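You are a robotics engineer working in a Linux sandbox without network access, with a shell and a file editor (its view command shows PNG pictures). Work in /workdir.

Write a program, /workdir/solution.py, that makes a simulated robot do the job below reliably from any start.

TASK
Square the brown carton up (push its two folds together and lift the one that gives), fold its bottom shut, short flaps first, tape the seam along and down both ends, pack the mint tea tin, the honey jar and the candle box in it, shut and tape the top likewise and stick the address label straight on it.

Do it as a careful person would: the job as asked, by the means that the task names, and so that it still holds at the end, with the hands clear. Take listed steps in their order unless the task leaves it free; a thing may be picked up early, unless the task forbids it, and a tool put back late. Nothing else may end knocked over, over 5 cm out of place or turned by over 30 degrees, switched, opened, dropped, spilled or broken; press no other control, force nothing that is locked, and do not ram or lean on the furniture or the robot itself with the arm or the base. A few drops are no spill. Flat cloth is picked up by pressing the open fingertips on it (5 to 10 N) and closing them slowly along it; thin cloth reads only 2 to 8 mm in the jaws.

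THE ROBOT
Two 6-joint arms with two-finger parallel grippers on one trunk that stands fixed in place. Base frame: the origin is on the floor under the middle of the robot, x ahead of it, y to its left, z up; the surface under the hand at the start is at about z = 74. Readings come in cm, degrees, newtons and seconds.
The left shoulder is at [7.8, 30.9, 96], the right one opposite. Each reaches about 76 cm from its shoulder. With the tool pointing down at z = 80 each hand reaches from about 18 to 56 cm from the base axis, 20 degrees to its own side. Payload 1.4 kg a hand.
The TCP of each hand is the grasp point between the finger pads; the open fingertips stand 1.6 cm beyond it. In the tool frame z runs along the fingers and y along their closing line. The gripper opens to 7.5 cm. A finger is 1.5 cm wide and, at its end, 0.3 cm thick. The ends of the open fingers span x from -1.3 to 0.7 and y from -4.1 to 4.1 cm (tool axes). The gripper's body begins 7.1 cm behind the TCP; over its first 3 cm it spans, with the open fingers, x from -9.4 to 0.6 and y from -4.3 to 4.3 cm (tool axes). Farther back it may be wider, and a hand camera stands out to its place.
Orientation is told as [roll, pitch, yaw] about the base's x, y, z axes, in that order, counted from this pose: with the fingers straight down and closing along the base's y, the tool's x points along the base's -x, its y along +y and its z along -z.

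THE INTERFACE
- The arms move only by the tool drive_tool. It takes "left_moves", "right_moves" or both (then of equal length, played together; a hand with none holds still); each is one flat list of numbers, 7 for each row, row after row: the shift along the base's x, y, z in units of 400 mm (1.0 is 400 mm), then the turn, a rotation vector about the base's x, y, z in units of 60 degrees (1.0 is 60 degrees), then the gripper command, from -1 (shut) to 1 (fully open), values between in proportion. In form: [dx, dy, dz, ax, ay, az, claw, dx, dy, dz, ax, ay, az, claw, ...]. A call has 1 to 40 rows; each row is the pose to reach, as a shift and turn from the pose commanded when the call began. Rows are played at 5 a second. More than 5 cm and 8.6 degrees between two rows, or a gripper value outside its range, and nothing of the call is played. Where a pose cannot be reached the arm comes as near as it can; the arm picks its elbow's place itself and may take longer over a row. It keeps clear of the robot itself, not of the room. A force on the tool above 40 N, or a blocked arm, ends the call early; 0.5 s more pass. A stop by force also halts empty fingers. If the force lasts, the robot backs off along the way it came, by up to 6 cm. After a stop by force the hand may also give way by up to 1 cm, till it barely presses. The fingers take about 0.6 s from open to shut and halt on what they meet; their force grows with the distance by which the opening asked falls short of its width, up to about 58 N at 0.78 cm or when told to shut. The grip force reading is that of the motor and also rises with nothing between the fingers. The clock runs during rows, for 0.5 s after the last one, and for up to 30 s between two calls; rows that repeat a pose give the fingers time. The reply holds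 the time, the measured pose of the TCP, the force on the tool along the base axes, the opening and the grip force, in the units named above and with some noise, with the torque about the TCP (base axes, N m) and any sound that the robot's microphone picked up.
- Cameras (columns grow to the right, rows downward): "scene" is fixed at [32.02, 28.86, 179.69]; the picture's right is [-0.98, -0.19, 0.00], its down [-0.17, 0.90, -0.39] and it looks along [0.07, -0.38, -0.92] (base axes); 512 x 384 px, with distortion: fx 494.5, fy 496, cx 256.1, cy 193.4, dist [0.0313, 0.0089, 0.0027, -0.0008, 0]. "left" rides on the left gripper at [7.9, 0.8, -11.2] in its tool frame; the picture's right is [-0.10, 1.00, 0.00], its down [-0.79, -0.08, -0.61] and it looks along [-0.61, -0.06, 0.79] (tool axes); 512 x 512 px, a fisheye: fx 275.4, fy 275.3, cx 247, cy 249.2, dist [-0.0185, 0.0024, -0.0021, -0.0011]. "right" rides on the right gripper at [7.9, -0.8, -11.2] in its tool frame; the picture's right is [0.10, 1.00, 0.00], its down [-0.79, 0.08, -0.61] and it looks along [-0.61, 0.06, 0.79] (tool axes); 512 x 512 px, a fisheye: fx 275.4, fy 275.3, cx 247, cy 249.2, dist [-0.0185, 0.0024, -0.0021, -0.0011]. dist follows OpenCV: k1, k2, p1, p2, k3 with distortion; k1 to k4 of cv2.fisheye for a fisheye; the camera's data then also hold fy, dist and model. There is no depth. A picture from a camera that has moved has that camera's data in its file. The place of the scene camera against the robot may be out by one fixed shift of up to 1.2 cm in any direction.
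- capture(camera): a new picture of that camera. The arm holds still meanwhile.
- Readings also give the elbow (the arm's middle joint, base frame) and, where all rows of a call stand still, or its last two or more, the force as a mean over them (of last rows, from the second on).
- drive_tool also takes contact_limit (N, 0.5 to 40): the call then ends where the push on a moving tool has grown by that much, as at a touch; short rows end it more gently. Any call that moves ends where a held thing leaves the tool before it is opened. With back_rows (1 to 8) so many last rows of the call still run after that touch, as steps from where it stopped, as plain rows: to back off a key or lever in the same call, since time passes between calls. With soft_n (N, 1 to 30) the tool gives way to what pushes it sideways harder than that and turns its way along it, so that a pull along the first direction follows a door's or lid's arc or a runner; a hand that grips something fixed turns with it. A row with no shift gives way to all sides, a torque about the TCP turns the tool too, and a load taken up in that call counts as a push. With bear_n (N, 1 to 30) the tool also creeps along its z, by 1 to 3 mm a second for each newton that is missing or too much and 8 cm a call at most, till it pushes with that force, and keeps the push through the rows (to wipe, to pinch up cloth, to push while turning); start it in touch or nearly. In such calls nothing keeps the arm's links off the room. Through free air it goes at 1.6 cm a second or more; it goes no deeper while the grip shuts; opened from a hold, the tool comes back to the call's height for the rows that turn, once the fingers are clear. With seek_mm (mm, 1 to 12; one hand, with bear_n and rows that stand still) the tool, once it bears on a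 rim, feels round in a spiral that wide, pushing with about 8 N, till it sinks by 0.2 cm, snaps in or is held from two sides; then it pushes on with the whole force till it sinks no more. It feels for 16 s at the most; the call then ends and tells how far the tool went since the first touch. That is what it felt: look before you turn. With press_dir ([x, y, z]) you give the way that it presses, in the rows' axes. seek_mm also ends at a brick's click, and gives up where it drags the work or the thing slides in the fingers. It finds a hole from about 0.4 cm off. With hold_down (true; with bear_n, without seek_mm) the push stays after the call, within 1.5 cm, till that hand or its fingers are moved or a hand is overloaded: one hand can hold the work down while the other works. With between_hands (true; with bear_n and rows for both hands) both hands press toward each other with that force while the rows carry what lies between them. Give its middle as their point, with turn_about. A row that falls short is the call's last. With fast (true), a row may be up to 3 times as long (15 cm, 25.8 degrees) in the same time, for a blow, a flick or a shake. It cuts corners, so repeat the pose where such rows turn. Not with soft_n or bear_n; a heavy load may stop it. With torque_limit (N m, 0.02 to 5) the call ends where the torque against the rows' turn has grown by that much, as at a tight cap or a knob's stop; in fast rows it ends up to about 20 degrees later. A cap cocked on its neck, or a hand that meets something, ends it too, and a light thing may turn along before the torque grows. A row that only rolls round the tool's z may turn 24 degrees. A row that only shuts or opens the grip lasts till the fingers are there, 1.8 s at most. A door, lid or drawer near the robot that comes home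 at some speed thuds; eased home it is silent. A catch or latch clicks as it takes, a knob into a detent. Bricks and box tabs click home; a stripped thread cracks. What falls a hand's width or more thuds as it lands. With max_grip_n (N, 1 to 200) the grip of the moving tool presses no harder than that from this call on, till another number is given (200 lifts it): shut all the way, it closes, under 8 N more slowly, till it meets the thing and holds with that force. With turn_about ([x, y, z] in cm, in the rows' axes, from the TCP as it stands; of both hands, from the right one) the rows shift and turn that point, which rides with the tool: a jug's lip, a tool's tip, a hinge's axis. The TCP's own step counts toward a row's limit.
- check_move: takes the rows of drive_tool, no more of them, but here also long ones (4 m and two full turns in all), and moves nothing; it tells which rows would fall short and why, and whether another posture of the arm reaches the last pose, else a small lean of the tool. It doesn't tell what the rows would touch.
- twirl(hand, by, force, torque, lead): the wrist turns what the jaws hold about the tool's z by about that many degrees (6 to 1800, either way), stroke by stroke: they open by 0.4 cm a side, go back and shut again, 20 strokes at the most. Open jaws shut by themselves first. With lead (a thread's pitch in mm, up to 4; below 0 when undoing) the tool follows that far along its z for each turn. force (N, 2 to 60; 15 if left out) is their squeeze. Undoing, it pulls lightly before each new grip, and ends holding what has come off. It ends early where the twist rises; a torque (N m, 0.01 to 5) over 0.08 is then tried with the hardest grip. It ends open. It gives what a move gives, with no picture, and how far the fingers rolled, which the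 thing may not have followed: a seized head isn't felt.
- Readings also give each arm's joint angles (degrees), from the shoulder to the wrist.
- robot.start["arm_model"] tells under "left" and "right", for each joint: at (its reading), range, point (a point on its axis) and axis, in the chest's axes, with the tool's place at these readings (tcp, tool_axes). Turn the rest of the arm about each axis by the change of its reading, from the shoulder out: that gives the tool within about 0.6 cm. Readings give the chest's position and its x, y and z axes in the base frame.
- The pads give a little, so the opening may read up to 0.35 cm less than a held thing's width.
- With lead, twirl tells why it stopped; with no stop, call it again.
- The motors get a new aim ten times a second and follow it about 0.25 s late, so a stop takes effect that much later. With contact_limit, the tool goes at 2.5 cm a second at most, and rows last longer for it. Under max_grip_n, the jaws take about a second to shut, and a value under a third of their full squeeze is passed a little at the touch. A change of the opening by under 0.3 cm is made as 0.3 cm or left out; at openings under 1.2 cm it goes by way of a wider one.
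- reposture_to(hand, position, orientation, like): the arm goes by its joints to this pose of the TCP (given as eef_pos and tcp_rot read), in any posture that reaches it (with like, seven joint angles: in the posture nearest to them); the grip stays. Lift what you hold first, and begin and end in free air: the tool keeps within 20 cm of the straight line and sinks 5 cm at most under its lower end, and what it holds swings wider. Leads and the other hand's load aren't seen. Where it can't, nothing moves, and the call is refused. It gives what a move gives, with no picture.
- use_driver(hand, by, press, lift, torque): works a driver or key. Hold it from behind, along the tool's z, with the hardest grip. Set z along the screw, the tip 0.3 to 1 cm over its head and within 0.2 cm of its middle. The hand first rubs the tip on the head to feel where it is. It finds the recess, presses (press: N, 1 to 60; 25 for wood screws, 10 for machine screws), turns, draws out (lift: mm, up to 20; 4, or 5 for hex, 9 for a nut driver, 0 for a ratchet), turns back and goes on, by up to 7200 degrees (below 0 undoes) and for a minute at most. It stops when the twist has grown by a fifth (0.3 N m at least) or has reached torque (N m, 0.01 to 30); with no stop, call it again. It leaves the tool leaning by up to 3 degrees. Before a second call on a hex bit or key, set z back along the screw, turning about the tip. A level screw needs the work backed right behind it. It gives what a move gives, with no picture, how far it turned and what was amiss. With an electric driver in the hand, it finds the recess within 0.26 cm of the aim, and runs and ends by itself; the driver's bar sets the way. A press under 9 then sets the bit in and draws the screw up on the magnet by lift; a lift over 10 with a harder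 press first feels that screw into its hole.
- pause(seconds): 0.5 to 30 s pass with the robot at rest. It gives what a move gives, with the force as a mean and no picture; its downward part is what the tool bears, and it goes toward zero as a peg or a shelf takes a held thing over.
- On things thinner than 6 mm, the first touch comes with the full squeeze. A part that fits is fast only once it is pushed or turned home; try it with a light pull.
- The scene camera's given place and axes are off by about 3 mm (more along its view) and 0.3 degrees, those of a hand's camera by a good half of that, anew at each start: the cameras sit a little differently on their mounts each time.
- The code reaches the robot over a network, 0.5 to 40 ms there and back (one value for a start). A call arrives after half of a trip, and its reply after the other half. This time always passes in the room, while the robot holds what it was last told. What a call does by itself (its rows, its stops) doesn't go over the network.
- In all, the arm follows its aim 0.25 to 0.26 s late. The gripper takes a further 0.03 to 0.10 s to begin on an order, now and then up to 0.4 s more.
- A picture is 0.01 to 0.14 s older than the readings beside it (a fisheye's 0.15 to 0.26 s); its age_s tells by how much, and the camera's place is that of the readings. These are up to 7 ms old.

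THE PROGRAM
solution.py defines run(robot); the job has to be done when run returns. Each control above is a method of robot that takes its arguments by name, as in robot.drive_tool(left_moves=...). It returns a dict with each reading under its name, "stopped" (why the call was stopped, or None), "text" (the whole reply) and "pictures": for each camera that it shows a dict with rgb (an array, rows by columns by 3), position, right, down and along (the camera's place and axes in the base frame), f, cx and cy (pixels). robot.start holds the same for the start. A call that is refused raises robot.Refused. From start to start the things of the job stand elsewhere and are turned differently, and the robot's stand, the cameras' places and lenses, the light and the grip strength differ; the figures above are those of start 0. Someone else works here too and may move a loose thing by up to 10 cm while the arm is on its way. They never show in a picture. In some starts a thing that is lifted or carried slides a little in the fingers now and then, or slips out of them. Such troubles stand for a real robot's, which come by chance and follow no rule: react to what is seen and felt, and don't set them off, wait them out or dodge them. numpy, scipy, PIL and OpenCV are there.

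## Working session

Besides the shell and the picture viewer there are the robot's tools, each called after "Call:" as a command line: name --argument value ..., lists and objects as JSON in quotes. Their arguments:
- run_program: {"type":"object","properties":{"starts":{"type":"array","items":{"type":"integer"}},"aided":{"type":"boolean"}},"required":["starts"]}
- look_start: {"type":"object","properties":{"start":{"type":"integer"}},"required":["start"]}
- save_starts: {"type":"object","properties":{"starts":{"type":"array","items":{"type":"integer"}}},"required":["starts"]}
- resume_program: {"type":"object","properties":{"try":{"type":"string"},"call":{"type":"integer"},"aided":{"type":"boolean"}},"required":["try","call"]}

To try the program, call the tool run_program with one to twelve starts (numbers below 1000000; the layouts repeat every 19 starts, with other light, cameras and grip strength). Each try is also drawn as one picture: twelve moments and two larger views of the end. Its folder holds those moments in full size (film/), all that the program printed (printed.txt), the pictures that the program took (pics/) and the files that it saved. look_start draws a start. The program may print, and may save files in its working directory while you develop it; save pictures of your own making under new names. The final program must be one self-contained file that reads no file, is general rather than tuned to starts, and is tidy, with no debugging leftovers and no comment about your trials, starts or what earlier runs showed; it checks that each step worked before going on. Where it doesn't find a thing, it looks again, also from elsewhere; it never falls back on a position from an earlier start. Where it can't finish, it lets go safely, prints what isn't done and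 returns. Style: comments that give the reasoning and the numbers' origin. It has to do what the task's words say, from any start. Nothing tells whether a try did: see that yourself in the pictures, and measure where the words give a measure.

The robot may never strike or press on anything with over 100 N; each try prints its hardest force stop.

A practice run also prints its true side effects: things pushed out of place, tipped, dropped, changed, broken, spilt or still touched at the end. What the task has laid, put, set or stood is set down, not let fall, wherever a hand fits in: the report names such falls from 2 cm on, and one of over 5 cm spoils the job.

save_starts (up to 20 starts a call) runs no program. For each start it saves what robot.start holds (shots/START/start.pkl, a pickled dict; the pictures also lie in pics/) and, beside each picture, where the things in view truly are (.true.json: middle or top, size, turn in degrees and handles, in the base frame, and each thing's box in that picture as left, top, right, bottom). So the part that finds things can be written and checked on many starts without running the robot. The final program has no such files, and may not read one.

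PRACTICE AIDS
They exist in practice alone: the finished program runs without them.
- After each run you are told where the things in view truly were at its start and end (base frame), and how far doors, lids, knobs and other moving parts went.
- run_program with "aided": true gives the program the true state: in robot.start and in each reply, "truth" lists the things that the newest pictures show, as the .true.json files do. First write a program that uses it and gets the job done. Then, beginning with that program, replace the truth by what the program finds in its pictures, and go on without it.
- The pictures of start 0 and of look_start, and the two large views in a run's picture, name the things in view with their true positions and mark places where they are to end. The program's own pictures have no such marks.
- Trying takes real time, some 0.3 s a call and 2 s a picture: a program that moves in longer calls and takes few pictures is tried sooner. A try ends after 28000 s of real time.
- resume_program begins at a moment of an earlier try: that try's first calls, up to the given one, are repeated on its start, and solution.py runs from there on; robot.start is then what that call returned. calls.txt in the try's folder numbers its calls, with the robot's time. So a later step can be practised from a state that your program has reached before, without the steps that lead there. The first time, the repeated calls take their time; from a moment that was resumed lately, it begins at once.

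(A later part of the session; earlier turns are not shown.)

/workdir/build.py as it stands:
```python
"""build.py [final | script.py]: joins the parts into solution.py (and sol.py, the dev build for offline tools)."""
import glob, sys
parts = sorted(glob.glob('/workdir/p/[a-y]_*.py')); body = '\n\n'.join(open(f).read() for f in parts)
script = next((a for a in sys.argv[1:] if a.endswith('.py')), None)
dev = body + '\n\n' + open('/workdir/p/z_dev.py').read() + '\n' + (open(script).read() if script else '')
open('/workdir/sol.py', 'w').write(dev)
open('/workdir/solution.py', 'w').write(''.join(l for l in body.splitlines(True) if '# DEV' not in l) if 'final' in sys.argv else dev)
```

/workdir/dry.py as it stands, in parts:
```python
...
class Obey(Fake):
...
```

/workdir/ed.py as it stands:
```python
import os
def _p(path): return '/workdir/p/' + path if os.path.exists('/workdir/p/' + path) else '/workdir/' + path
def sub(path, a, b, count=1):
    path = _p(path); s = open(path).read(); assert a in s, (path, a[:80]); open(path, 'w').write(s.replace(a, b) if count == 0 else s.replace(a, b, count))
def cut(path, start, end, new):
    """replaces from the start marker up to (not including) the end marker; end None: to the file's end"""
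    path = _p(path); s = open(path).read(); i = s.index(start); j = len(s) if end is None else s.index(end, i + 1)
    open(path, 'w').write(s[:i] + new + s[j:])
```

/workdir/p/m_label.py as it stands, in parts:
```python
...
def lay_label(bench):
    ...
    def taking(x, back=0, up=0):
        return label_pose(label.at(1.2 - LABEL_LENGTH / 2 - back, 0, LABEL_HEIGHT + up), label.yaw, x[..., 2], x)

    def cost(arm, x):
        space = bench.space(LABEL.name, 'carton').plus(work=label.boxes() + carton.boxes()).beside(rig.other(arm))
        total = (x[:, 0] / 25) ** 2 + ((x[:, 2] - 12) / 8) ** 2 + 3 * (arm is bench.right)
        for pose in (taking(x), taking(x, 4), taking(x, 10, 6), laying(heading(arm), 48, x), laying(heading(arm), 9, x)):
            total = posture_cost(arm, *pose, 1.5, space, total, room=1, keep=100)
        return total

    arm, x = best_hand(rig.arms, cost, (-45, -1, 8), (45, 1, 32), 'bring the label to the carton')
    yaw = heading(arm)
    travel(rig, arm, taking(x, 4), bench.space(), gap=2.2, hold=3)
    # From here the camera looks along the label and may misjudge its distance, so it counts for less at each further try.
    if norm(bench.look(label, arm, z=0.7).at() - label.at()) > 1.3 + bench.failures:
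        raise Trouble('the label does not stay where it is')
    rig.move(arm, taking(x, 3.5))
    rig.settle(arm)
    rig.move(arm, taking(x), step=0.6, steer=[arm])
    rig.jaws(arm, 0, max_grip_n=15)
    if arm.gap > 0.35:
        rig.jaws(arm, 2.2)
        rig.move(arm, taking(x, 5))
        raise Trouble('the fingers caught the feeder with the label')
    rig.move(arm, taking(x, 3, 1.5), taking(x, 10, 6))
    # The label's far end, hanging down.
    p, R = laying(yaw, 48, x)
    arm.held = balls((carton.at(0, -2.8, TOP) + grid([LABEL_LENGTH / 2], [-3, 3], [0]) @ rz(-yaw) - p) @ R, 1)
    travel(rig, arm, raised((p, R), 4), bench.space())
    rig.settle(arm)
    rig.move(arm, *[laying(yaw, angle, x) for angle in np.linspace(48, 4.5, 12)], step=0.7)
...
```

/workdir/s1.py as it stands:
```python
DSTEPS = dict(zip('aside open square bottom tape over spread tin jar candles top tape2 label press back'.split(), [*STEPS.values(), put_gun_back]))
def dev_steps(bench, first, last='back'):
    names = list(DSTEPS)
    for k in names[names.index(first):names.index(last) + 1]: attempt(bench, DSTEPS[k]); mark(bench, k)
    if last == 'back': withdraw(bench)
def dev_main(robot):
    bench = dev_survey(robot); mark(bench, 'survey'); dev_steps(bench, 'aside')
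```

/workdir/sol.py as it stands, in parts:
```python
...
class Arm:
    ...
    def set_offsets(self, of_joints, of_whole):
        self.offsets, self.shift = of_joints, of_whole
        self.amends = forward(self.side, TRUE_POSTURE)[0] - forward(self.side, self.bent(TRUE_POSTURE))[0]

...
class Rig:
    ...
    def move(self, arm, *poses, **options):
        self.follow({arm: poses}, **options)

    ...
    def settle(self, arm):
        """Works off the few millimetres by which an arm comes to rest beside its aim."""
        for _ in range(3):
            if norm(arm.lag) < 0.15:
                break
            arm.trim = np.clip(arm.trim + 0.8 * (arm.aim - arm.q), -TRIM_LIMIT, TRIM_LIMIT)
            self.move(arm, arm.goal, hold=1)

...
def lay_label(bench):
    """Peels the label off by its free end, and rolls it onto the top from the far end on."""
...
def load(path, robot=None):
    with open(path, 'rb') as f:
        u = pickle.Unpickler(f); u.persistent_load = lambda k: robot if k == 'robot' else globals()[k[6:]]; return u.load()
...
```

View /workdir/runs/144_start4016/film.png

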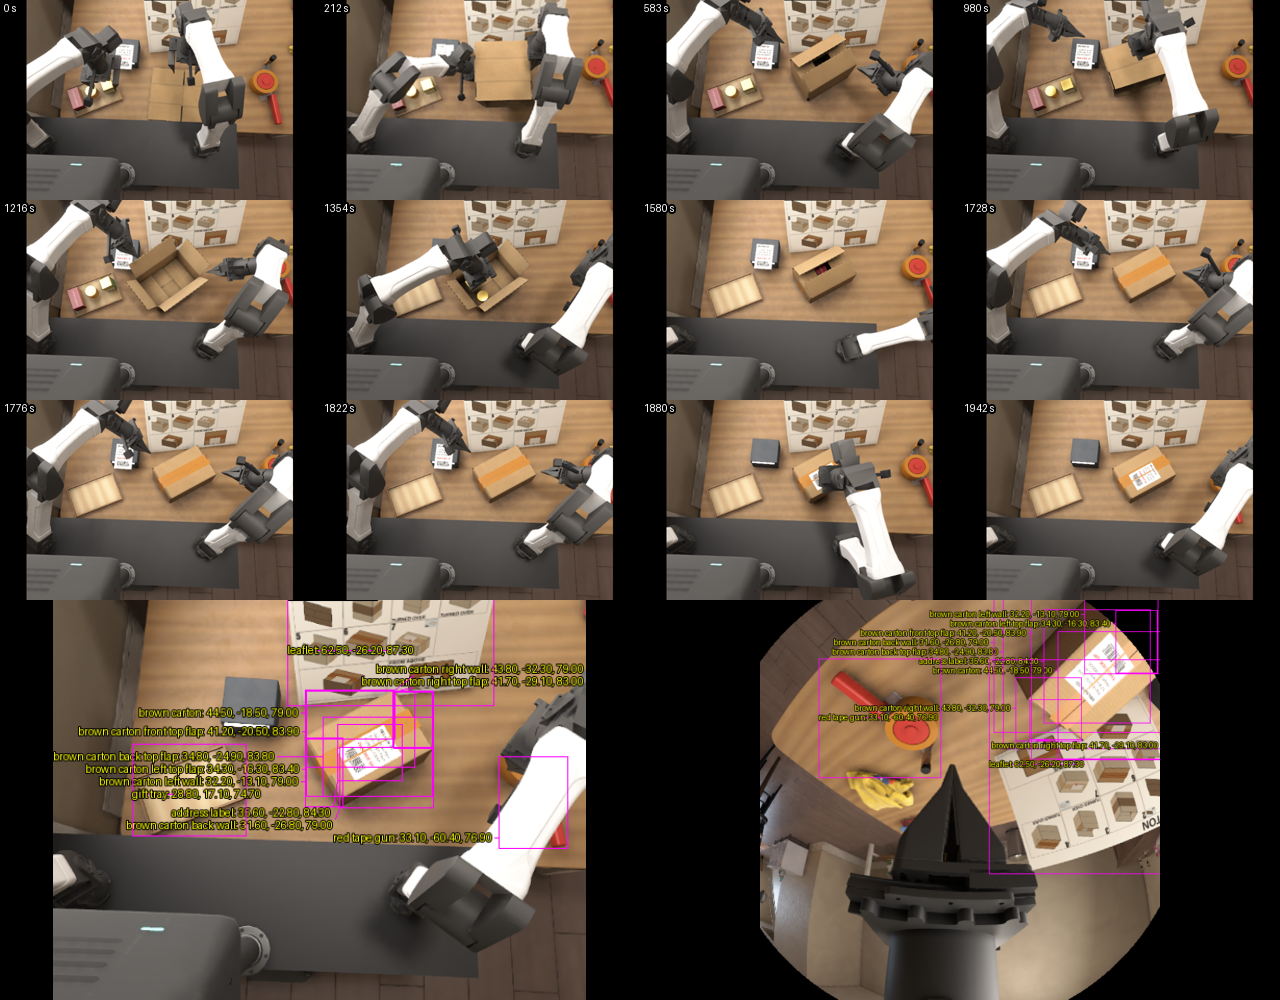

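```bash
cd /workdir && cat > seq.py <<'E'
import sys, glob, re
for d in sys.argv[1:]:
    pics = {int(f.split('/')[-1].split('_')[0]): f.split('_')[-1][0] for f in glob.glob(f'runs/{d}/pics/*.png')}
    s = ''; n = 0
    for l in open(f'runs/{d}/calls.txt'):
        w = l.split()
        if not w[0].isdigit(): continue
        k = int(w[0])
        if w[3] == 'drive_tool': n += 1
        elif w[3] == 'capture':
            if n: s += f' {n}' + (f'<{k}>' if n > 3 else ''); n = 0
            s += pics.get(k, '?')
        elif w[3] != 'check_move': s += ' ' + w[3][:4].upper()
        if len(w) > 4: s += ' !' + ' '.join(w[4:])
    print(d, s)
E
for s in 09 10 11 12 13 14 15 16; do python3 seq.py 144_start40$s | rev | cut -c1-210 | rev; done; python3 seq.py 144_start4016; cat p/k_tape.py | sed -n 150,262p
```

```text
144_start4016  2? 1? 1? 1? 1? 1? 1l 1l 1? 1? 1? 1? 1? 1l 1l 1? 1? 2? 1l 1? 1r 1? 1? 1? 1? 1? 1? 1r 1r 1? 1? 1? 1? 2r 1? 2r 1r 2?? 15<156>?? 3??? PAUS 17<202>? 1?? 3?? 8<231>l 1?r 3??r PAUS 17<280>? 1?? PAUS 39<364>? 1?? 3?? PAUS 58<494>? 1?? 3?? 11<529>? 1?? 2? 1? 1? 3?? 1?? 13<583>l? 2?? 8<607>??? 6<622>? 55<733>?? 5<745>? 1?? 2? 1? 1? 2?? 7<781>??? 6<796>? 55<907>?? 4<917>? 1? 1? 3?? 12<956>? 1?? 3?? 10<989>? 1?? PAUS 20<1035>l 1rs PAUS 22<1085>s 1?? 2?? 10<1116>? 1?? 1? 1? 1? 1? 2?? 10<1159>? 1l? 1s 1l 1l 1r 2?? 9<1200>?? 7<1216>?? 2?? 9<1242>?? 5<1254>?? 2?? 12<1286>?? 7<1302>?? 1l 1?? PAUS 42<1396>?? PAUS 55<1509>? 1?? 2??? 15<1551>? 1?? 2rs 10<1582>??? 6<1597>? 55<1708>?? 4<1718>? 1? 1? 1? 1?? 2?? 4<1749>? 1?? 2s? 4<1768>? 1?? 2?? 4<1790>? 1?? 2?? 4<1812>? 1?? 2s? 2s? 16<1861>l? 3?l 8<1887>?? 1?? 15<1923>??
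        total = 4 * norm((x - wish) / np.subtract(high, low)) ** 2 + strain(arm.solve(*raised(pose(x), above))[1])
        return posture_cost(arm, *pose(x), gap, space, total + digging(pose(x)[1]), keep=700)

    return pose(best_hand([left], cost, low, high, 'hold the carton for the tape gun')[1])


def sight_gun(view, carton, felt):
    """The carton where the right arm has to take it to be, so that the roller runs on the seam.

    The view looks along the seam at the roller. felt: the roller's place by the arm's readings, which may be 2 cm out.
    """
    def tints(u, v, w):
        return view.read(view.tint, view.camera.project(carton.at() + point_of(u, v, w) @ carton.R.T))

    def tape(tints_beside):
        """How much deeper in colour than both its sides a band of the tape's width, 4.8 cm, is."""
        return np.min([(tints_beside(2 * side) - tints_beside(2.8 * side)) @ (0, 1, 1) for side in (-1, 1)], 0)

    lines, u = grid(np.arange(-2, 2, 0.05), np.arange(-0.14, 0.14, 0.005)), np.arange(-10, 4, 0.5)
    v = lines[:, :1] + lines[:, 1:] * (u + 6)
    crack = (np.minimum(tints(u, v - 0.3, TOP), tints(u, v + 0.3, TOP)) - tints(u, v, TOP))[..., 0]
    offset, slope = peak(lines, np.clip(np.maximum(crack, tape(lambda off: tints(u, v + off, TOP))), 0, 0.4).mean(1))
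    spots = grid(np.arange(-4.5, 4.5, 0.1), np.arange(4, 9, 0.25))
    found = tape(lambda off: tints(felt[0], spots[:, :1] + off, spots[:, 1:] + np.linspace(-1, 1, 7))).mean(1)
    print('  SIGHT seam %.1f %.1f roller' % (offset, np.degrees(slope)), peak(spots, found), '%.2f' % found.max())  # DEV
    if found.max() < 0.25:
        raise Trouble("the tape gun's roller is not to be seen")
    beside = peak(spots, found)[0] - offset - slope * (felt[0] + 6)
    x, y, _ = carton.at(0, felt[1] - beside - slope * felt[0])
    return replace(carton, x=x, y=y, yaw=carton.yaw + math.degrees(slope))


def tape_seam(bench, place):
    """Tapes up the right end, along the seam and down the left end, while the left hand holds flaps and carton."""
    rig, left, right = bench.rig, bench.left, bench.right

    def press(pose, gap, above):
        travel(rig, left, raised(pose, above), bench.space(), gap)
        rig.settle(left)
        # The fingers touch before they press, or the soft wrist would swing them aside.
        rig.move(left, *[(*pose, -force * Z) for force in range(0, 17, 2)], step=0.7, hold=2)
        if left.lag[2] > 1.5:
            raise Trouble('the long flaps do not go down')

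    def lift():
        left.trim = np.zeros(6)
        rig.shift(left, 3 * Z)

    if bench.failures:
        with suppress(Trouble):
            return check_tape(bench)
    slide(bench, place, 1.4 - bench.failures / 8)
    park(rig, left, bench.space())
    move_gun(bench, bench.gun_place)
    take_gun(bench, lambda _: WORK_GRIPS[bench.carton.under])
    travel(rig, right, gun_pose(bench.carton, *READY), bench.space())
    bench.view(left, bench.carton.at(4, 0, 6), bench.space(), Z - 1.3 * bench.carton.R[:, 0], 34)
    bench.look(bench.carton, left)
    # First the open hand presses on both long flaps, leant so that its camera looks along the seam between the fingers.
    on_flaps = steadying_pose(bench, FIRST_HALF[1:], gap=7, above=6.5,
                              low=(-7, -0.1, -10, 32, -1), high=(-5, 0.1, 10, 46, 1), wish=(-6, 0, 0, 36, 0))
    beside_seam = steadying_pose(bench, SECOND_HALF + WAY_BACK[:2], gap=0, above=4,
                                 low=(-8, 5.2, -120, 10, -180), high=(4, 6, 30, 75, 180), wish=(-5, 5.5, -45, 30, 0))
    press(on_flaps, 7, 6.5)
    travel(rig, right, gun_pose(bench.note(replace(bench.carton, near=90, far=90)), *SIGHTING), bench.space(), hold=3)
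    stroke = Stroke(bench)
    stroke.carton = sight_gun(View(rig.capture('left'), rig), bench.carton, stroke.roller)
    Dev.pics[-1].sight = bench.carton, Stroke(bench).roller, true_roller(bench), right.pose; show_roller(stroke, SIGHTING[0], 0, 0)  # DEV
    try:
        stroke.land()
        stroke.roll_onto(SEAM)
        stroke.roll(HANDOVER)
        # The tape now holds the flaps. It would drag the carton along while the left hand makes way, so the gun stops pulling.
        stroke.go(*SEAM.spot(stroke.roller @ SEAM.way), 5.5)
        lift()
        press(beside_seam, 0, 4)
        # Tape only sticks within 1.4 cm of the seam, and this far from the sighting the arm may be out to either side.
        stroke.veer = (0, 0.8, -0.6, 1.4, 0.4)[bench.failures]
        stroke.roll_onto(LEFT_END)
        stroke.roll(TAPE_END)
        stroke.cut()
    finally:
        # The carton is held until the gun is far off, so that tape that has not been cut tears instead of lifting it.
        stroke.leave()
        set_down(bench, right, bench.gun_place)
        lift()
    park(rig, left, bench.space())
    check_tape(bench)


def check_tape(bench):
    """Looks at the carton from above and from both ends. The tape is deeper in colour than the card beside it, or glares."""
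    carton, space = replace(bench.carton, near=90, far=90), bench.space()
    park(bench.rig, bench.right, space)
    # The right camera cannot get round to face its end, and looks from the near side.
    looks = (bench.left, 3, (0, 0, 1), 30), (bench.left, -8, (-1.2, 0, 1), 30), (bench.right, 9, (1.3, -0.8, 0.8), 26)
    views = [View(bench.view(arm, carton.at(u, 0, 3), space, carton.R @ way, far), bench.rig) for arm, u, way, far in looks]
    carton = locate(views, carton, 6, 20, bench.others('carton'))[0]
    parts = (('left end', LEFT_END, np.linspace(-3, -1.5, 4)), ('right end', RIGHT_END, np.linspace(1.5, 3, 4)),
             ('seam', SEAM, np.arange(-10, 11)))
    parts = (('L', LEFT_END, np.arange(-4, 4, 0.5)), ('R', RIGHT_END, np.arange(4, -4, -0.5)), *parts)  # DEV
    for name, face, spots in parts:
        points = carton.at() + np.array([[face.point(along) + v * Y for v in (-4.5, -0.8, 0.8, 4.5)] for along in spots]) @ carton.R.T
        seen = np.array([view.sees(points.reshape(-1, 3), []).reshape(-1, 4).min(1) for view in views])
        # Seen edge on, a face cannot be told from what lies behind it.
        seen *= [unit(points[:, 1] - view.camera.p) @ carton.R @ face.inward > 0.15 for view in views]
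        tints = np.array([view.read(view.tint, view.camera.project(points)) for view in views])
        shows = (((tints[:, :, [1, 2]] - tints[:, :, [0, 3]]) @ [(0, 0.7), (1, 0), (1, 0)]).min(2).max(2) * seen).max(0)
        print('  TAPE', name, ' '.join('%d' % v for v in 100 * shows), seen.mean(1))  # DEV
        if len(name) == 1: continue  # DEV
        if (shows < 0.1).sum() > 1:
            raise Trouble(f"the carton's {name} is not taped")
    bench.note(replace(carton, taped=True))bash: rev: command not found
bash: rev: command not found
Exception ignored on flushing sys.stdout:
BrokenPipeError: [Errno 32] Broken pipe
bash: rev: command not found
bash: rev: command not found
Exception ignored on flushing sys.stdout:
BrokenPipeError: [Errno 32] Broken pipe
bash: rev: command not found
bash: rev: command not found
Exception ignored on flushing sys.stdout:
BrokenPipeError: [Errno 32] Broken pipe
bash: rev: command not found
bash: rev: command not found
Exception ignored on flushing sys.stdout:
BrokenPipeError: [Errno 32] Broken pipe
bash: rev: command not found
bash: rev: command not found
Exception ignored on flushing sys.stdout:
BrokenPipeError: [Errno 32] Broken pipe
bash: rev: command not found
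bash: rev: command not found
Exception ignored on flushing sys.stdout:
BrokenPipeError: [Errno 32] Broken pipe
bash: rev: command not found
bash: rev: command not found
Exception ignored on flushing sys.stdout:
BrokenPipeError: [Errno 32] Broken pipe
bash: rev: command not found
bash: rev: command not found
Exception ignored on flushing sys.stdout:
BrokenPipeError: [Errno 32] Broken pipe
```

```bash
cd /workdir && python3 build.py s1.py && cat dry.py && sed -n 1,125p p/c_plan.py && sed -i "s/^    pics = .*/    pics = iter(f.split('_')[-1][0] for f in sorted((f for f in glob.glob(f'runs\/{d}\/pics\/*.png') if '\/000_' not in f), key=lambda f: int(f.split('\/')[-1].split('_')[0])))/; s/pics.get(k, '?')/next(pics, '?')/" seq.py && for s in 09 10 11 12 13 14 15 16; do python3 seq.py 144_start40$s | tail -c 170; done
```

```text
"""dry runs: a robot that obeys and eyes that see what is expected"""
from plot import *
import sol, io, contextlib
from fake import Fake
class Obey(Fake):
    def __init__(s, rig):
        s.start = {}; s.rows = 0; s.cmd = {a.name: a.command for a in rig.arms}; s.last = {}; s.rig = rig
        for a in rig.arms:
            s.last.update({a.name + '_force': [0, 0, 0], a.name + '_finger_gap': a.gap})
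    def drive_tool(s, **k):
        for a in s.rig.arms: k.setdefault(a.name + '_moves', [0] * 6 + [a.grip / 3.75 - 1])
        r = Fake.drive_tool(s, **k)
        for a in s.rig.arms:
            if a.grip == 0: r[a.name + '_finger_gap'] = s.width(a, k)
        return r
    def width(s, a, k):
        if 'max_grip_n' in k: s.__dict__[a.name] = {200: 2.17, 30: 0.3, 20: 4.8, 15: 0.05}[k['max_grip_n']]
        elif a.gap > 2.5 and not len(a.held): s.__dict__[a.name] = 0
        return s.__dict__.get(a.name, 0)
def look(self, model, *arms, aim=False, **k):
    if aim:
        for a in arms: self.view(a, model.at(), self.space(model.name).plus(model.boxes()), Z + 0.5 * Y * a.side)
    self.doubts = []; return self.note(model)
Bench.look = look; Rig.capture = lambda s, n: None; Rig.settle = lambda s, a: None; Rig.drive = sol._drive; Arm.lead = lambda s, q, h, p: 0 * q
def bench_of(n):
    b = load(f'cal/bench{n}.pkl'); b.rig.robot = Obey(b.rig); b.views = []; b.doubts = []; b.failures = 0; b.left.cargo = b.right.cargo = None
    j, c, t = b.things['honey jar'], b.things['candle box'], b.things['mint tea tin']; b.note(replace(TRAY, x=j.x, y=j.y, yaw=math.degrees(math.atan2(c.y - t.y, c.x - t.x))))
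    for a in b.rig.arms: a.set_offsets(a.offsets, np.zeros(3))
    b.homes = dict(b.things); return b
# ---------------------------------------------------------------- clearance and paths

# The robot's own platform, mast and head, measured in its pictures, and the table.
PLATFORM = box((0, 0, 84), (31.6, 90, 8.4))
BODY = [PLATFORM, box((-4.6, 0, 115), (7, 7, 60)), box((-3, 0, 146), (20, 26, 16))]
# The robot's guard goes by the commanded posture, which lies some centimetres beyond that of a hand that presses.
PLATFORM_BERTH = (PLATFORM[0] + 3 * X, *PLATFORM[1:])
ARM_BASES = [box((6, y, 93.5), (10, 10, 11)) for y in (-30, 30)]
TABLE_TOP = box((60, 0, TABLE - 5), (90, 200, 10))
EYE = vec(7.9, 0.8, -11.2)             # the left hand's camera in its tool frame; the right one's is mirrored

# Tool rotations to choose from: every 10 degrees of lean, and every 15 degrees about the fingers.
ROTATIONS = np.array([rz(way) @ ry(-lean) @ rz(roll - way) @ DOWN for lean in range(0, 100, 10)
                      for way in np.arange(0, 360, 360 / max(1, round(30 * sin(lean)))) for roll in range(0, 360, 15)])


def hand_balls(side, gap):
    """Balls (x, y, z, radius) that outline the hand in the tool frame.

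    A finger is a wedge: from its end it thickens by 21 degrees on the outside and widens by 55 degrees toward -x.
    """
    rows, half = [], gap / 2
    for back in (0, 1, 2, 3.2, 4.5, 5.9):
        thick, wide = 0.3 + 0.39 * back, 1.1 + 1.45 * back
        rows += [(x, y, 1.6 - back, 0) for x in np.linspace(0.3, 0.3 - wide, 2 + int(back / 2)) for y in (-half - thick, half + thick)]
        r, cores = (0.9 * thick, [0]) if gap < 1 else (thick / 2, [-half - thick / 2, half + thick / 2])
        rows += [(x, y, 1.6 - back, r) for x in np.linspace(0.3 - r, 0.3 - wide + 1.8 * r, 3) for y in cores if back]
    rails = ((-5.3, max(3.6, half + 1.9)), (-7.5, 3.5))
    rows += [(x, y, z, 0.8) for x in np.linspace(-8.7, -0.3, 5) for z, wide in rails for y in np.linspace(-wide, wide, 5)]
    rows += [(-4.4, 0, z, 3.0) for z in (-10, -12.5, -15, -17.5)]
    rows += [(8.6, 0.8 * side, -12.1, 1.9), (5.2, 0.5 * side, -12, 1.1), (2, 0.3 * side, -11.6, 1.1)]
    return np.array(rows)


def forearm_start(joints, axes):
    """The forearm is cranked: it starts beside the elbow."""
    d = joints[3] - joints[2]
    return joints[3] - (d * cos(ELBOW_BEND) + np.cross(axes[1], d) * sin(ELBOW_BEND)) * cos(ELBOW_BEND)


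def wrist_motor(joints, axes):
    """The fifth joint's motor stands out along its axis."""
    return joints[4] + 6.5 * unit(np.cross(joints[4] - joints[3], axes[1]))


def arm_balls(side, q, hand):
    """Centres, for each row of q, and radii of the hand's balls and of 13 more along the arm, the upper arm's last."""
    p, R, joints, axes = chain(side, q)
    crank = forearm_start(joints, axes)
    links = [wrist_motor(joints, axes), joints[4], joints[3]]
    links += [joints[3] + (crank - joints[3]) * t for t in (0.17, 0.34, 0.5, 0.67, 0.84)]
    links += [joints[2] + (joints[1] - joints[2]) * t for t in (0.2, 0.4, 0.6)] + [joints[2], crank]
    centres = np.concatenate([p[:, None] + hand[:, :3] @ R.transpose(0, 2, 1), np.stack(links, 1)], 1)
    return centres, np.r_[hand[:, 3], 3.6, 3.8, 4.6, 4.8, [4.2] * 7, 6, 6]


def link_boxes(side, q, gap, shift=0):
    p, R, joints, axes = chain(side, q)
    crank, motor = forearm_start(joints, axes), wrist_motor(joints, axes)
    hand = (((-1.5, 0, 0.1), (4, gap + 2, 3)), ((-3.5, 0, -3), (8, gap + 5, 3)), ((-4.5, 0, -6.4), (10, max(9, gap + 5.7), 4)),
            ((-4.4, 0, -14), (6, 6, 10)), ((6, 0.8 * side, -12), (8, 3.5, 3.5)))
    boxes = [box(p + R @ vec(*centre), size, R) for centre, size in hand]
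    boxes += [bar(joints[3], joints[4], 6.5, axes[1]), bar(joints[4], motor, 6.4, axes[1]), bar(crank, joints[3], 8, axes[1]),
              bar(joints[1], joints[2], 7.5, axes[1]), box((joints[2] + crank) / 2, (10, 10, 15), frame(crank - joints[2], axes[1]))]
    return [(centre + shift, axes, half) for centre, axes, half in boxes]


@dataclass
class Space:
    """What an arm has to keep clear of."""
    things: list
    work: list = ()        # what the fingertips are to touch: the nearer to them, the less room is asked for
    guarded: list = ()     # the other arm as the robot believes it to stand, which its own guard goes by

    def plus(self, things=(), work=()):
        return Space([*self.things, *things], [*self.work, *work], self.guarded)

    def beside(self, arm, q=None, gap=None):
        """The same with this arm standing in it."""
        q, gap = arm.aim if q is None else q, arm.grip if gap is None else gap
        p, R = arm.pose_at(q)
        held = [box(p + R @ ball[:3], [1.8 * ball[3]] * 3, R) for ball in arm.held]
        return Space([*self.things, *link_boxes(arm.side, arm.true(q), gap, arm.shift), *held], self.work,
                     [*self.guarded, *link_boxes(arm.side, q, gap)])


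def clearance(arm, q, gap, space):
    """The least distance between the arm and the things in space, for each row of q."""
    q, bare = np.atleast_2d(q), hand_balls(arm.side, gap)
    hand = np.vstack([bare, arm.held])
    centres, radii = arm_balls(arm.side, arm.true(q), hand)
    centres += arm.shift
    room = box_distance(centres, space.things) - radii
    if len(space.work):
        far = np.r_[norm(np.c_[hand[:, 0], abs(hand[:, 1]) - gap / 2, hand[:, 2]] - TIP), [30] * 13]
        near = box_distance(centres, space.work) - radii + 0.3 * (far < 3)
        room = np.minimum(room, np.where(far < 1.5, 9, near * np.maximum(1, 10 / np.maximum(far, 1))))
    centres, radii = arm_balls(arm.side, q, bare)
    # check_move shows that the guard steps in at up to 1.5 cm from the other arm and 0.7 cm from the body.
    guard = (box_distance(centres, space.guarded) - radii).min(1) - 1.5
    body = (box_distance(centres[:, :-5], BODY + ARM_BASES) - radii[:-5]).min(1) - 0.7
    return np.minimum(room.min(1), np.minimum(guard, body))


def strain(margin, room=2.0):
    """Cost of a posture: nothing with 12 degrees to the joints' limits and 2 cm of room."""
    return np.where(margin < 1, 999 - 5 * margin, np.maximum(2 - margin / 6, 0) ** 2 + 9 * np.maximum(2 - room, 0) ** 2)


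def digging(R):
    """Cost of pressing down hard: with their flat side toward the card, the thin fingertips dig into it and get caught."""
    return 300 * np.maximum(abs(R[..., 2, 1]) - 0.45, 0) ** 2


def posture_cost(arm, p, R, gap, space, wish=0, room=2.0, keep=300):
    """The cost of each pose, on top of wish. Clearance is dear, so all but the most promising are ruled out."""
    q, margin = arm.solve(p, R)
    cost = strain(margin) + wish
    best = np.argsort(cost)[:keep]
    total = cost + 999
    total[best] = cost[best] + 9 * np.maximum(room - clearance(arm, q[best], gap, space), 0) ** 2
    if len(q) == 1: print('      m %.0f c %.1f' % (margin[0], clearance(arm, q, gap, space)[0]), end='')  # DEV
    return total


rs 1l 1rs PAUS 45<1117>rs PAUS 57<1234>l 1rs 2lrs 15<1276>l 1rs 3rs 10<1309>lls 6<1324>l 58<1441>rs 4<1451>l 1l 1r 1l 1rs 2ls 2ls 17<1511>ls 2rs 8<1535>rs 1rs 15<1571>rs
1l 1rs 2lrs 11<1324>l 1rs PAUS 35<1400>l 1rs 3lrs 14<1442>l 1rs 2rs 10<1473>lls 6<1488>l 57<1603>rs 4<1613>l 1l 1r 1l 1rs 2ls 2ls 17<1673>ls 3rs 8<1699>rs 1rs 13<1731>rs
7>l 1rs 2rs 10<1298>lls 6<1313>l 57<1428>rs 4<1438>l 1l 1r 1l 1rs 2ls 4<1469>l 1rs 2ls 4<1491>l 1rs 2ls 7<1516>l 1rs 2ls 2ls 18<1569>ls 3rs 8<1595>rs 1rs 14<1629>rs REPO
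8>rs 43<1286>l 1rs 1l 1rs PAUS 40<1379>l 1rs 2lrs 14<1419>l 1rs 3rs 10<1452>lls 6<1467>l 57<1582>rs 4<1592>l 1l 1r 1l 1rs 2ls 2ls 18<1654>ls 3rs 8<1680>rs 1rs 13<1712>rs
rs 1l 1rs PAUS 44<1099>rs PAUS 59<1220>l 1rs 2lrs 15<1262>l 1rs 3rs 10<1295>lls 6<1310>l 58<1427>rs 4<1437>l 1l 1r 1l 1rs 2ls 2ls 18<1499>ls 3rs 8<1525>rs 2rs 15<1563>rs
>ls 1l 1rs PAUS 42<1102>rs PAUS 59<1223>l 1rs 2lrs 17<1269>l 1rs 3rs 9<1300>lls 4<1311>l 57<1426>rs 4<1436>l 1l 1r 1l 1rs 2ls 2ls 15<1492>ls 3rs 8<1518>rs 1rs 10<1544>rs
rs 1l 1rs PAUS 47<1146>rs PAUS 57<1263>l 1rs 2lrs 15<1305>l 1rs 3rs 10<1338>lls 6<1353>l 57<1468>rs 4<1478>l 1l 1r 1l 1rs 2ls 2ls 13<1530>ls 3rs 8<1556>rs 1rs 15<1592>rs
10<1582>lls 6<1597>l 55<1708>rs 4<1718>l 1l 1r 1l 1rs 2ls 4<1749>l 1rs 2ls 4<1768>l 1rs 2ls 4<1790>l 1rs 2ls 4<1812>l 1rs 2ls 2ls 16<1861>ls 3rs 8<1887>rs 1rs 15<1923>rs
```

```bash
cd /workdir && cat > t9.py <<'E'
from dry import *
import sys, traceback
for d in sys.argv[1:]:
    for k in range(4):
        b = load(f'runs/{d}/state_tape2.pkl')[0]; b.rig.robot = Obey(b.rig); b.failures = 0
        for a in b.rig.arms: a.set_offsets(a.offsets, a.shift)
        out = io.StringIO()
        with contextlib.redirect_stdout(out):
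            try: lay_label(b)
            except Trouble as e: print('!!', e, [f.name for f in traceback.extract_tb(e.__traceback__)][1:])
        print(d, ' '.join(out.getvalue().split()))
E
for d in runs/13[1-9]_start* runs/141_start*; do [ -f $d/state_tape2.pkl ] && echo -n "$(basename $d):$(( ${d##*start} % 19 )) "; done; echo; python3 t9.py 141_start3042 138_start3028; sed -n 200,276p p/c_plan.py
```

```text
131_start1998:3 131_start1999:4 131_start2000:5 131_start2001:6 131_start2002:7 131_start2004:9 131_start2008:13 133_start3002:0 133_start3003:1 133_start3004:2 133_start3012:10 133_start3016:14 133_start3017:15 133_start3018:16 136_start3025:4 136_start3027:6 136_start3029:8 136_start3032:11 136_start3033:12 136_start3039:18 138_start3020:18 138_start3024:3 138_start3026:5 138_start3028:7 138_start3030:9 138_start3034:13 138_start3038:17 141_start3040:0 141_start3042:2 141_start3048:8 141_start3052:12 141_start3056:16 141_start3058:18 141_start3077:18 
141_start3042 m 20 c 1.6 m 18 c -0.3 m 18 c 0.1 m 31 c 8.2 m 32 c 2.6 hand bring the label to the carton left [ 1. -0.6 22. ] 24 2337
141_start3042 m 20 c 1.3 m 18 c 0.5 m 20 c -0.3 m 32 c 7.8 m 33 c 2.3 hand bring the label to the carton left [ 5. -0.5 23.3] 18 2341
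141_start3042 m 22 c 1.4 m 20 c -0.1 m 20 c 0.9 m 31 c 8.2 m 32 c 2.6 hand bring the label to the carton left [ 1.1 -0.2 24. ] 12 2354
141_start3042 m 20 c 1.6 m 18 c -0.1 m 18 c -0.0 m 31 c 8.1 m 32 c 2.5 hand bring the label to the carton left [ 2.3 -0.3 22.4] 21 2367
138_start3028 m 21 c 0.3 m 19 c -2.0 m 17 c 0.4 m 35 c 5.9 m 36 c 1.8 hand bring the label to the carton left [13.6 -0.8 22.8] 89 1191 !! there is no room for the left arm ['lay_label', 'travel', 'find_path']
138_start3028 m 19 c -0.1 m 18 c -1.2 m 18 c -0.2 m 37 c 5.5 m 37 c 1.6 hand bring the label to the carton left [18.3 -0.8 23.5] 70 1182 !! there is no room for the left arm ['lay_label', 'travel', 'find_path']
138_start3028 m 21 c 0.2 m 19 c -1.7 m 18 c 0.4 m 36 c 5.8 m 36 c 1.8 hand bring the label to the carton left [14.9 -0.5 23.4] 78 1183 !! there is no room for the left arm ['lay_label', 'travel', 'find_path']
138_start3028 m 20 c 0.1 m 18 c -1.7 m 17 c 0.2 m 36 c 5.7 m 37 c 1.8 hand bring the label to the carton left [16. -0.1 22.6] 78 1152 !! there is no room for the left arm ['lay_label', 'travel', 'find_path']
        rotation = blend(keys, [R for _, R in chosen[arm]])
        return lambda key: tip_at(paths[arm](key), rotation(key))

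    return {arm: poses(arm) for arm in paths}


def backed(pose, by):
    """The pose drawn back along the fingers."""
    return pose[0] - pose[1][..., 2] * by, pose[1]


def raised(pose, by):
    return pose[0] + Z * by, pose[1]


def joint_line(side, q0, q1, step, turn):
    """Postures on the straight line in joint space, no farther apart than this at the tool."""
    p, R = forward(side, q0 + np.linspace(0, 1, 9)[:, None] * (q1 - q0))
    longest = max(norm(np.diff(p, axis=0)).max() / step, norm(rotvec(R[1:] @ R[:-1].transpose(0, 2, 1))).max() / turn)
    count = max(1, math.ceil(8 * longest))
    return q0 + np.arange(1, count + 1)[:, None] / count * (q1 - q0)


def find_path(arm, q0, q1, gap, space, upright, room):
    """Postures to pass on the way to q1, found by growing a tree of free lines from each end until they meet.

    upright: a direction in the tool frame that is to stay within 40 degrees of up.
    """
    ends = np.array([q0, q1])
    end_room, end_places = clearance(arm, ends, gap, space), forward(arm.side, ends)[0]
    if end_room[1] < -1:
        raise Trouble(f'there is no room for the {arm.name} arm')

    def advance(a, b):
        """The postures on the line from a to b as far as it is free, and whether that is all of it."""
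        q = joint_line(arm.side, a, b, 1.5, 4)
        # Where an end lies close to something, the room asked for grows with the distance from that end.
        needed = np.minimum((end_room - 0.25 + 0.15 * norm(forward(arm.side, q)[0][:, None] - end_places)).min(1), room)
        level = np.full(len(q), True) if upright is None else (arm.pose_at(q)[1] @ upright)[:, 2] > cos(40)
        for i in range(0, len(q), 12):
            free = level[i:i + 12] & (clearance(arm, q[i:i + 12], gap, space) >= needed[i:i + 12])
            if not free.all():
                return q[:i + free.argmin()], False
        return q, True

    def grow(tree, q):
        """A tree is a list of paths from its end. Extends the path that comes nearest to q."""
        path = min(tree, key=lambda path: norm((path[-1] - q) * (2, 2, 2, 1, 1, 0.5)))
        line, there = advance(path[-1], q)
        if there or len(line) > 1:
            tree.append(path + [line[-1 if there else -2]])
        return there

    trees = [[q0]], [[q1]]
    met = grow(trees[0], q1)
    trees[1].append([q1, q1])
    for i in range(1200):
        if met:
            break
        own, other = trees[i % 2], trees[1 - i % 2]
        p, R = arm.pose_at(own[RANDOM.integers(len(own))][-1])
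        spread = RANDOM.uniform(0.5, 4)
        via, margin = arm.solve(p + spread * (RANDOM.normal(0, 2, 3) + Z * RANDOM.uniform(0, 4) - R[:, 2] * RANDOM.uniform(0, 3)),
                                turned(RANDOM.normal(0, 7 * spread, 3)) @ R)
        count = len(own)
        if margin > 2 and abs(via[4] - 90) < 80:
            grow(own, via)
        met = len(own) > count and grow(other, own[-1][-1])
    if not met:
        raise Trouble(f'no free way for the {arm.name} arm')
    rest, path = trees[0][-1][1:] + trees[1][-1][-2::-1], [q0]
    while rest:
        k = next((k for k in range(len(rest) - 1, 0, -1) if advance(path[-1], rest[k])[1]), 0)
        path, rest = path + [rest[k]], rest[k + 1:]
    return path[1:]
```

```bash
cd /workdir && cat > /tmp/e.py <<'E'
from ed import *
sub('m_label.py', 'room=1, keep=100)', 'room=1, keep=700)')
sub('m_label.py', 'taking(x, 4)', 'taking(x, 3.5)', 0)
sub('m_label.py', '    rig.move(arm, taking(x, 3.5))\n    rig.settle(arm)\n', '    rig.settle(arm)\n')
sub('m_label.py', 'rig.move(arm, taking(x, 5))', 'rig.move(arm, taking(x, 3.5))')
E
python3 /tmp/e.py; python3 build.py s1.py; sed -i 's/range(4)/range(2)/' t9.py; (python3 t9.py 141_start3040 133_start3003 141_start3042 138_start3024 136_start3025 138_start3026 136_start3027 138_start3028 141_start3048 138_start3030 > /tmp/d1.txt 2>&1 & time python3 t9.py 133_start3012 136_start3032 141_start3052 138_start3034 133_start3016 133_start3017 141_start3056 138_start3038 141_start3058 > /tmp/d2.txt 2>&1; wait); cat /tmp/d1.txt /tmp/d2.txt | sed 's/hand bring the label to the carton//'
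```

```text
141_start3040 m 17 c 0.9 m 10 c 5.4 m 7 c 3.7 m 24 c 7.2 m 24 c 1.3  left [-8.5 0.6 24.3] 3 2280
141_start3040 m 17 c 0.9 m 10 c 5.4 m 7 c 3.7 m 24 c 7.2 m 24 c 1.3  left [-8.5 0.8 24.3] 3 2280
133_start3003 m 22 c 2.3 m 16 c 0.8 m 10 c 1.5 m 28 c 7.6 m 28 c 2.9  left [-11.1 -0.2 32. ] 7 1024
133_start3003 m 22 c 2.3 m 16 c 0.8 m 10 c 1.5 m 28 c 7.6 m 28 c 2.9  left [-11.1 -0.7 32. ] 7 1024
141_start3042 m 22 c 1.3 m 21 c 0.9 m 21 c 1.0 m 32 c 8.0 m 32 c 2.5  left [ 3.1 -0.5 25.3] 3 2080
141_start3042 m 23 c 1.3 m 21 c 1.0 m 21 c 1.0 m 32 c 8.0 m 32 c 2.5  left [ 3.3 -0.2 25.4] 3 1807
138_start3024 m 32 c 1.0 m 29 c 1.0 m 21 c 1.2 m 34 c 6.4 m 34 c 2.1  left [ 7.9 -0.3 22.5] 2 2049
138_start3024 m 33 c 1.0 m 29 c 0.9 m 21 c 1.2 m 34 c 6.5 m 34 c 2.1  left [ 7.7 -0.9 22.5] 2 2049
136_start3025 m 17 c 1.9 m 15 c 3.2 m 26 c 1.6 m 32 c 8.3 m 32 c 2.7  left [-0.3 -0.8 12. ] 0 2054
136_start3025 m 18 c 1.9 m 15 c 3.2 m 26 c 1.6 m 32 c 8.2 m 32 c 2.7  left [ 0.2 -0.2 12. ] 0 2054
138_start3026 m 21 c 1.9 m 21 c 4.3 m 20 c 3.9 m 30 c 8.3 m 31 c 2.7  left [-0.2 -0.4 12. ] 0 5
138_start3026 m 21 c 1.9 m 21 c 4.3 m 20 c 3.9 m 30 c 8.3 m 31 c 2.7  left [-0. -0.7 12. ] 0 5
136_start3027 m 34 c 1.0 m 34 c 0.9 m 32 c 1.7 m 30 c 8.9 m 30 c 2.8  left [-14.3 -0.7 22.7] 2 1339
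136_start3027 m 34 c 1.0 m 34 c 0.9 m 32 c 1.7 m 30 c 8.9 m 30 c 2.8  left [-14.2 -0.8 22.6] 2 2043
138_start3028 m 16 c 1.1 m 12 c 0.3 m 8 c 1.2 m 24 c 9.0 m 24 c 2.0  left [-31.1 -0.7 32. ] 13 1031
138_start3028 m 16 c 1.1 m 12 c 0.3 m 8 c 1.2 m 24 c 9.0 m 24 c 2.0  left [-31.2 -0.8 32. ] 13 1031
141_start3048 m 34 c 1.0 m 31 c 0.9 m 27 c 2.5 m 34 c 7.8 m 34 c 2.1  left [ 8.6 -0.4 29.7] 5 2040
141_start3048 m 34 c 1.0 m 31 c 0.9 m 27 c 2.5 m 34 c 7.8 m 34 c 2.1  left [ 8.6 -0.9 29.9] 5 2040
138_start3030 m 33 c 0.9 m 30 c 0.9 m 25 c 2.3 m 33 c 6.1 m 34 c 2.1  left [ 8.7 -0.7 29.8] 5 1023
138_start3030 m 33 c 0.9 m 30 c 0.9 m 25 c 2.3 m 33 c 6.1 m 34 c 2.1  left [ 8.8 -0.4 29.7] 5 1023
133_start3012 m 26 c 1.9 m 26 c 3.2 m 19 c 3.6 m 27 c 8.3 m 27 c 2.7  left [-0. -0.3 12. ] 0 10
133_start3012 m 26 c 1.9 m 26 c 3.2 m 19 c 3.6 m 27 c 8.3 m 27 c 2.7  left [ 0. -0.4 12. ] 0 10
136_start3032 m 23 c 1.0 m 23 c 0.8 m 26 c 1.3 m 33 c 7.1 m 34 c 2.2  left [ 8.4 -0.1 29.9] 5 1693
136_start3032 m 23 c 1.0 m 23 c 0.8 m 26 c 1.3 m 33 c 7.1 m 34 c 2.1  left [ 8.5 -0.3 29.9] 5 1701
141_start3052 m 12 c 0.7 m 11 c 2.3 m 10 c 2.2 m 40 c 6.5 m 41 c 1.0  left [25.3 -0.4 11.2] 2 2150
141_start3052 m 12 c 0.7 m 12 c 2.3 m 10 c 2.2 m 40 c 6.5 m 41 c 0.9  left [25.6 -0.8 11.2] 2 2150
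138_start3034 m 28 c 1.0 m 24 c 1.0 m 17 c 1.0 m 37 c 6.2 m 38 c 1.0  left [ 7.9 -0.6 20.1] 1 2033
138_start3034 m 28 c 0.9 m 24 c 1.0 m 17 c 1.0 m 37 c 6.2 m 38 c 1.0  left [ 8.1 -0.4 20. ] 1 2033
133_start3016 m 30 c 0.9 m 27 c 0.8 m 23 c 1.4 m 35 c 6.1 m 36 c 2.1  left [ 8.9 -0.4 26.9] 4 2031
133_start3016 m 30 c 0.8 m 27 c 0.8 m 23 c 1.3 m 35 c 6.0 m 36 c 2.1  left [ 9.1 -0.4 26.8] 4 2031
133_start3017 m 16 c 0.9 m 10 c 2.1 m 11 c 3.3 m 36 c 6.1 m 37 c 1.6  left [ 8.1 -0.6 23.4] 2 2167
133_start3017 m 16 c 0.9 m 10 c 2.1 m 10 c 3.3 m 36 c 6.1 m 37 c 1.6  left [ 8.1 -0.1 23.3] 2 2167
141_start3056 m 26 c 0.8 m 22 c 0.9 m 24 c 2.2 m 36 c 6.7 m 37 c 2.0  left [10. -1. 32.] 7 2148
141_start3056 m 26 c 0.8 m 22 c 0.9 m 24 c 2.2 m 36 c 6.7 m 37 c 2.0  left [10. -0.8 32. ] 7 2148
138_start3038 m 19 c 1.9 m 15 c 3.2 m 20 c 4.8 m 31 c 8.3 m 31 c 2.7  left [ 0.1 -0.3 12. ] 0 9
138_start3038 m 19 c 1.9 m 15 c 3.2 m 19 c 4.8 m 31 c 8.3 m 31 c 2.7  left [-0.2 -0.5 12.1] 0 9
141_start3058 m 25 c 1.0 m 23 c 1.0 m 16 c 2.1 m 35 c 7.9 m 35 c 2.1  left [ 7.6 -0.6 23. ] 2 2076
141_start3058 m 25 c 0.9 m 23 c 1.0 m 16 c 2.0 m 35 c 7.9 m 35 c 2.1  left [ 8. -0.2 22.9] 2 2076
real	0m56.295s
user	0m55.083s
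sys	0m1.009s
```

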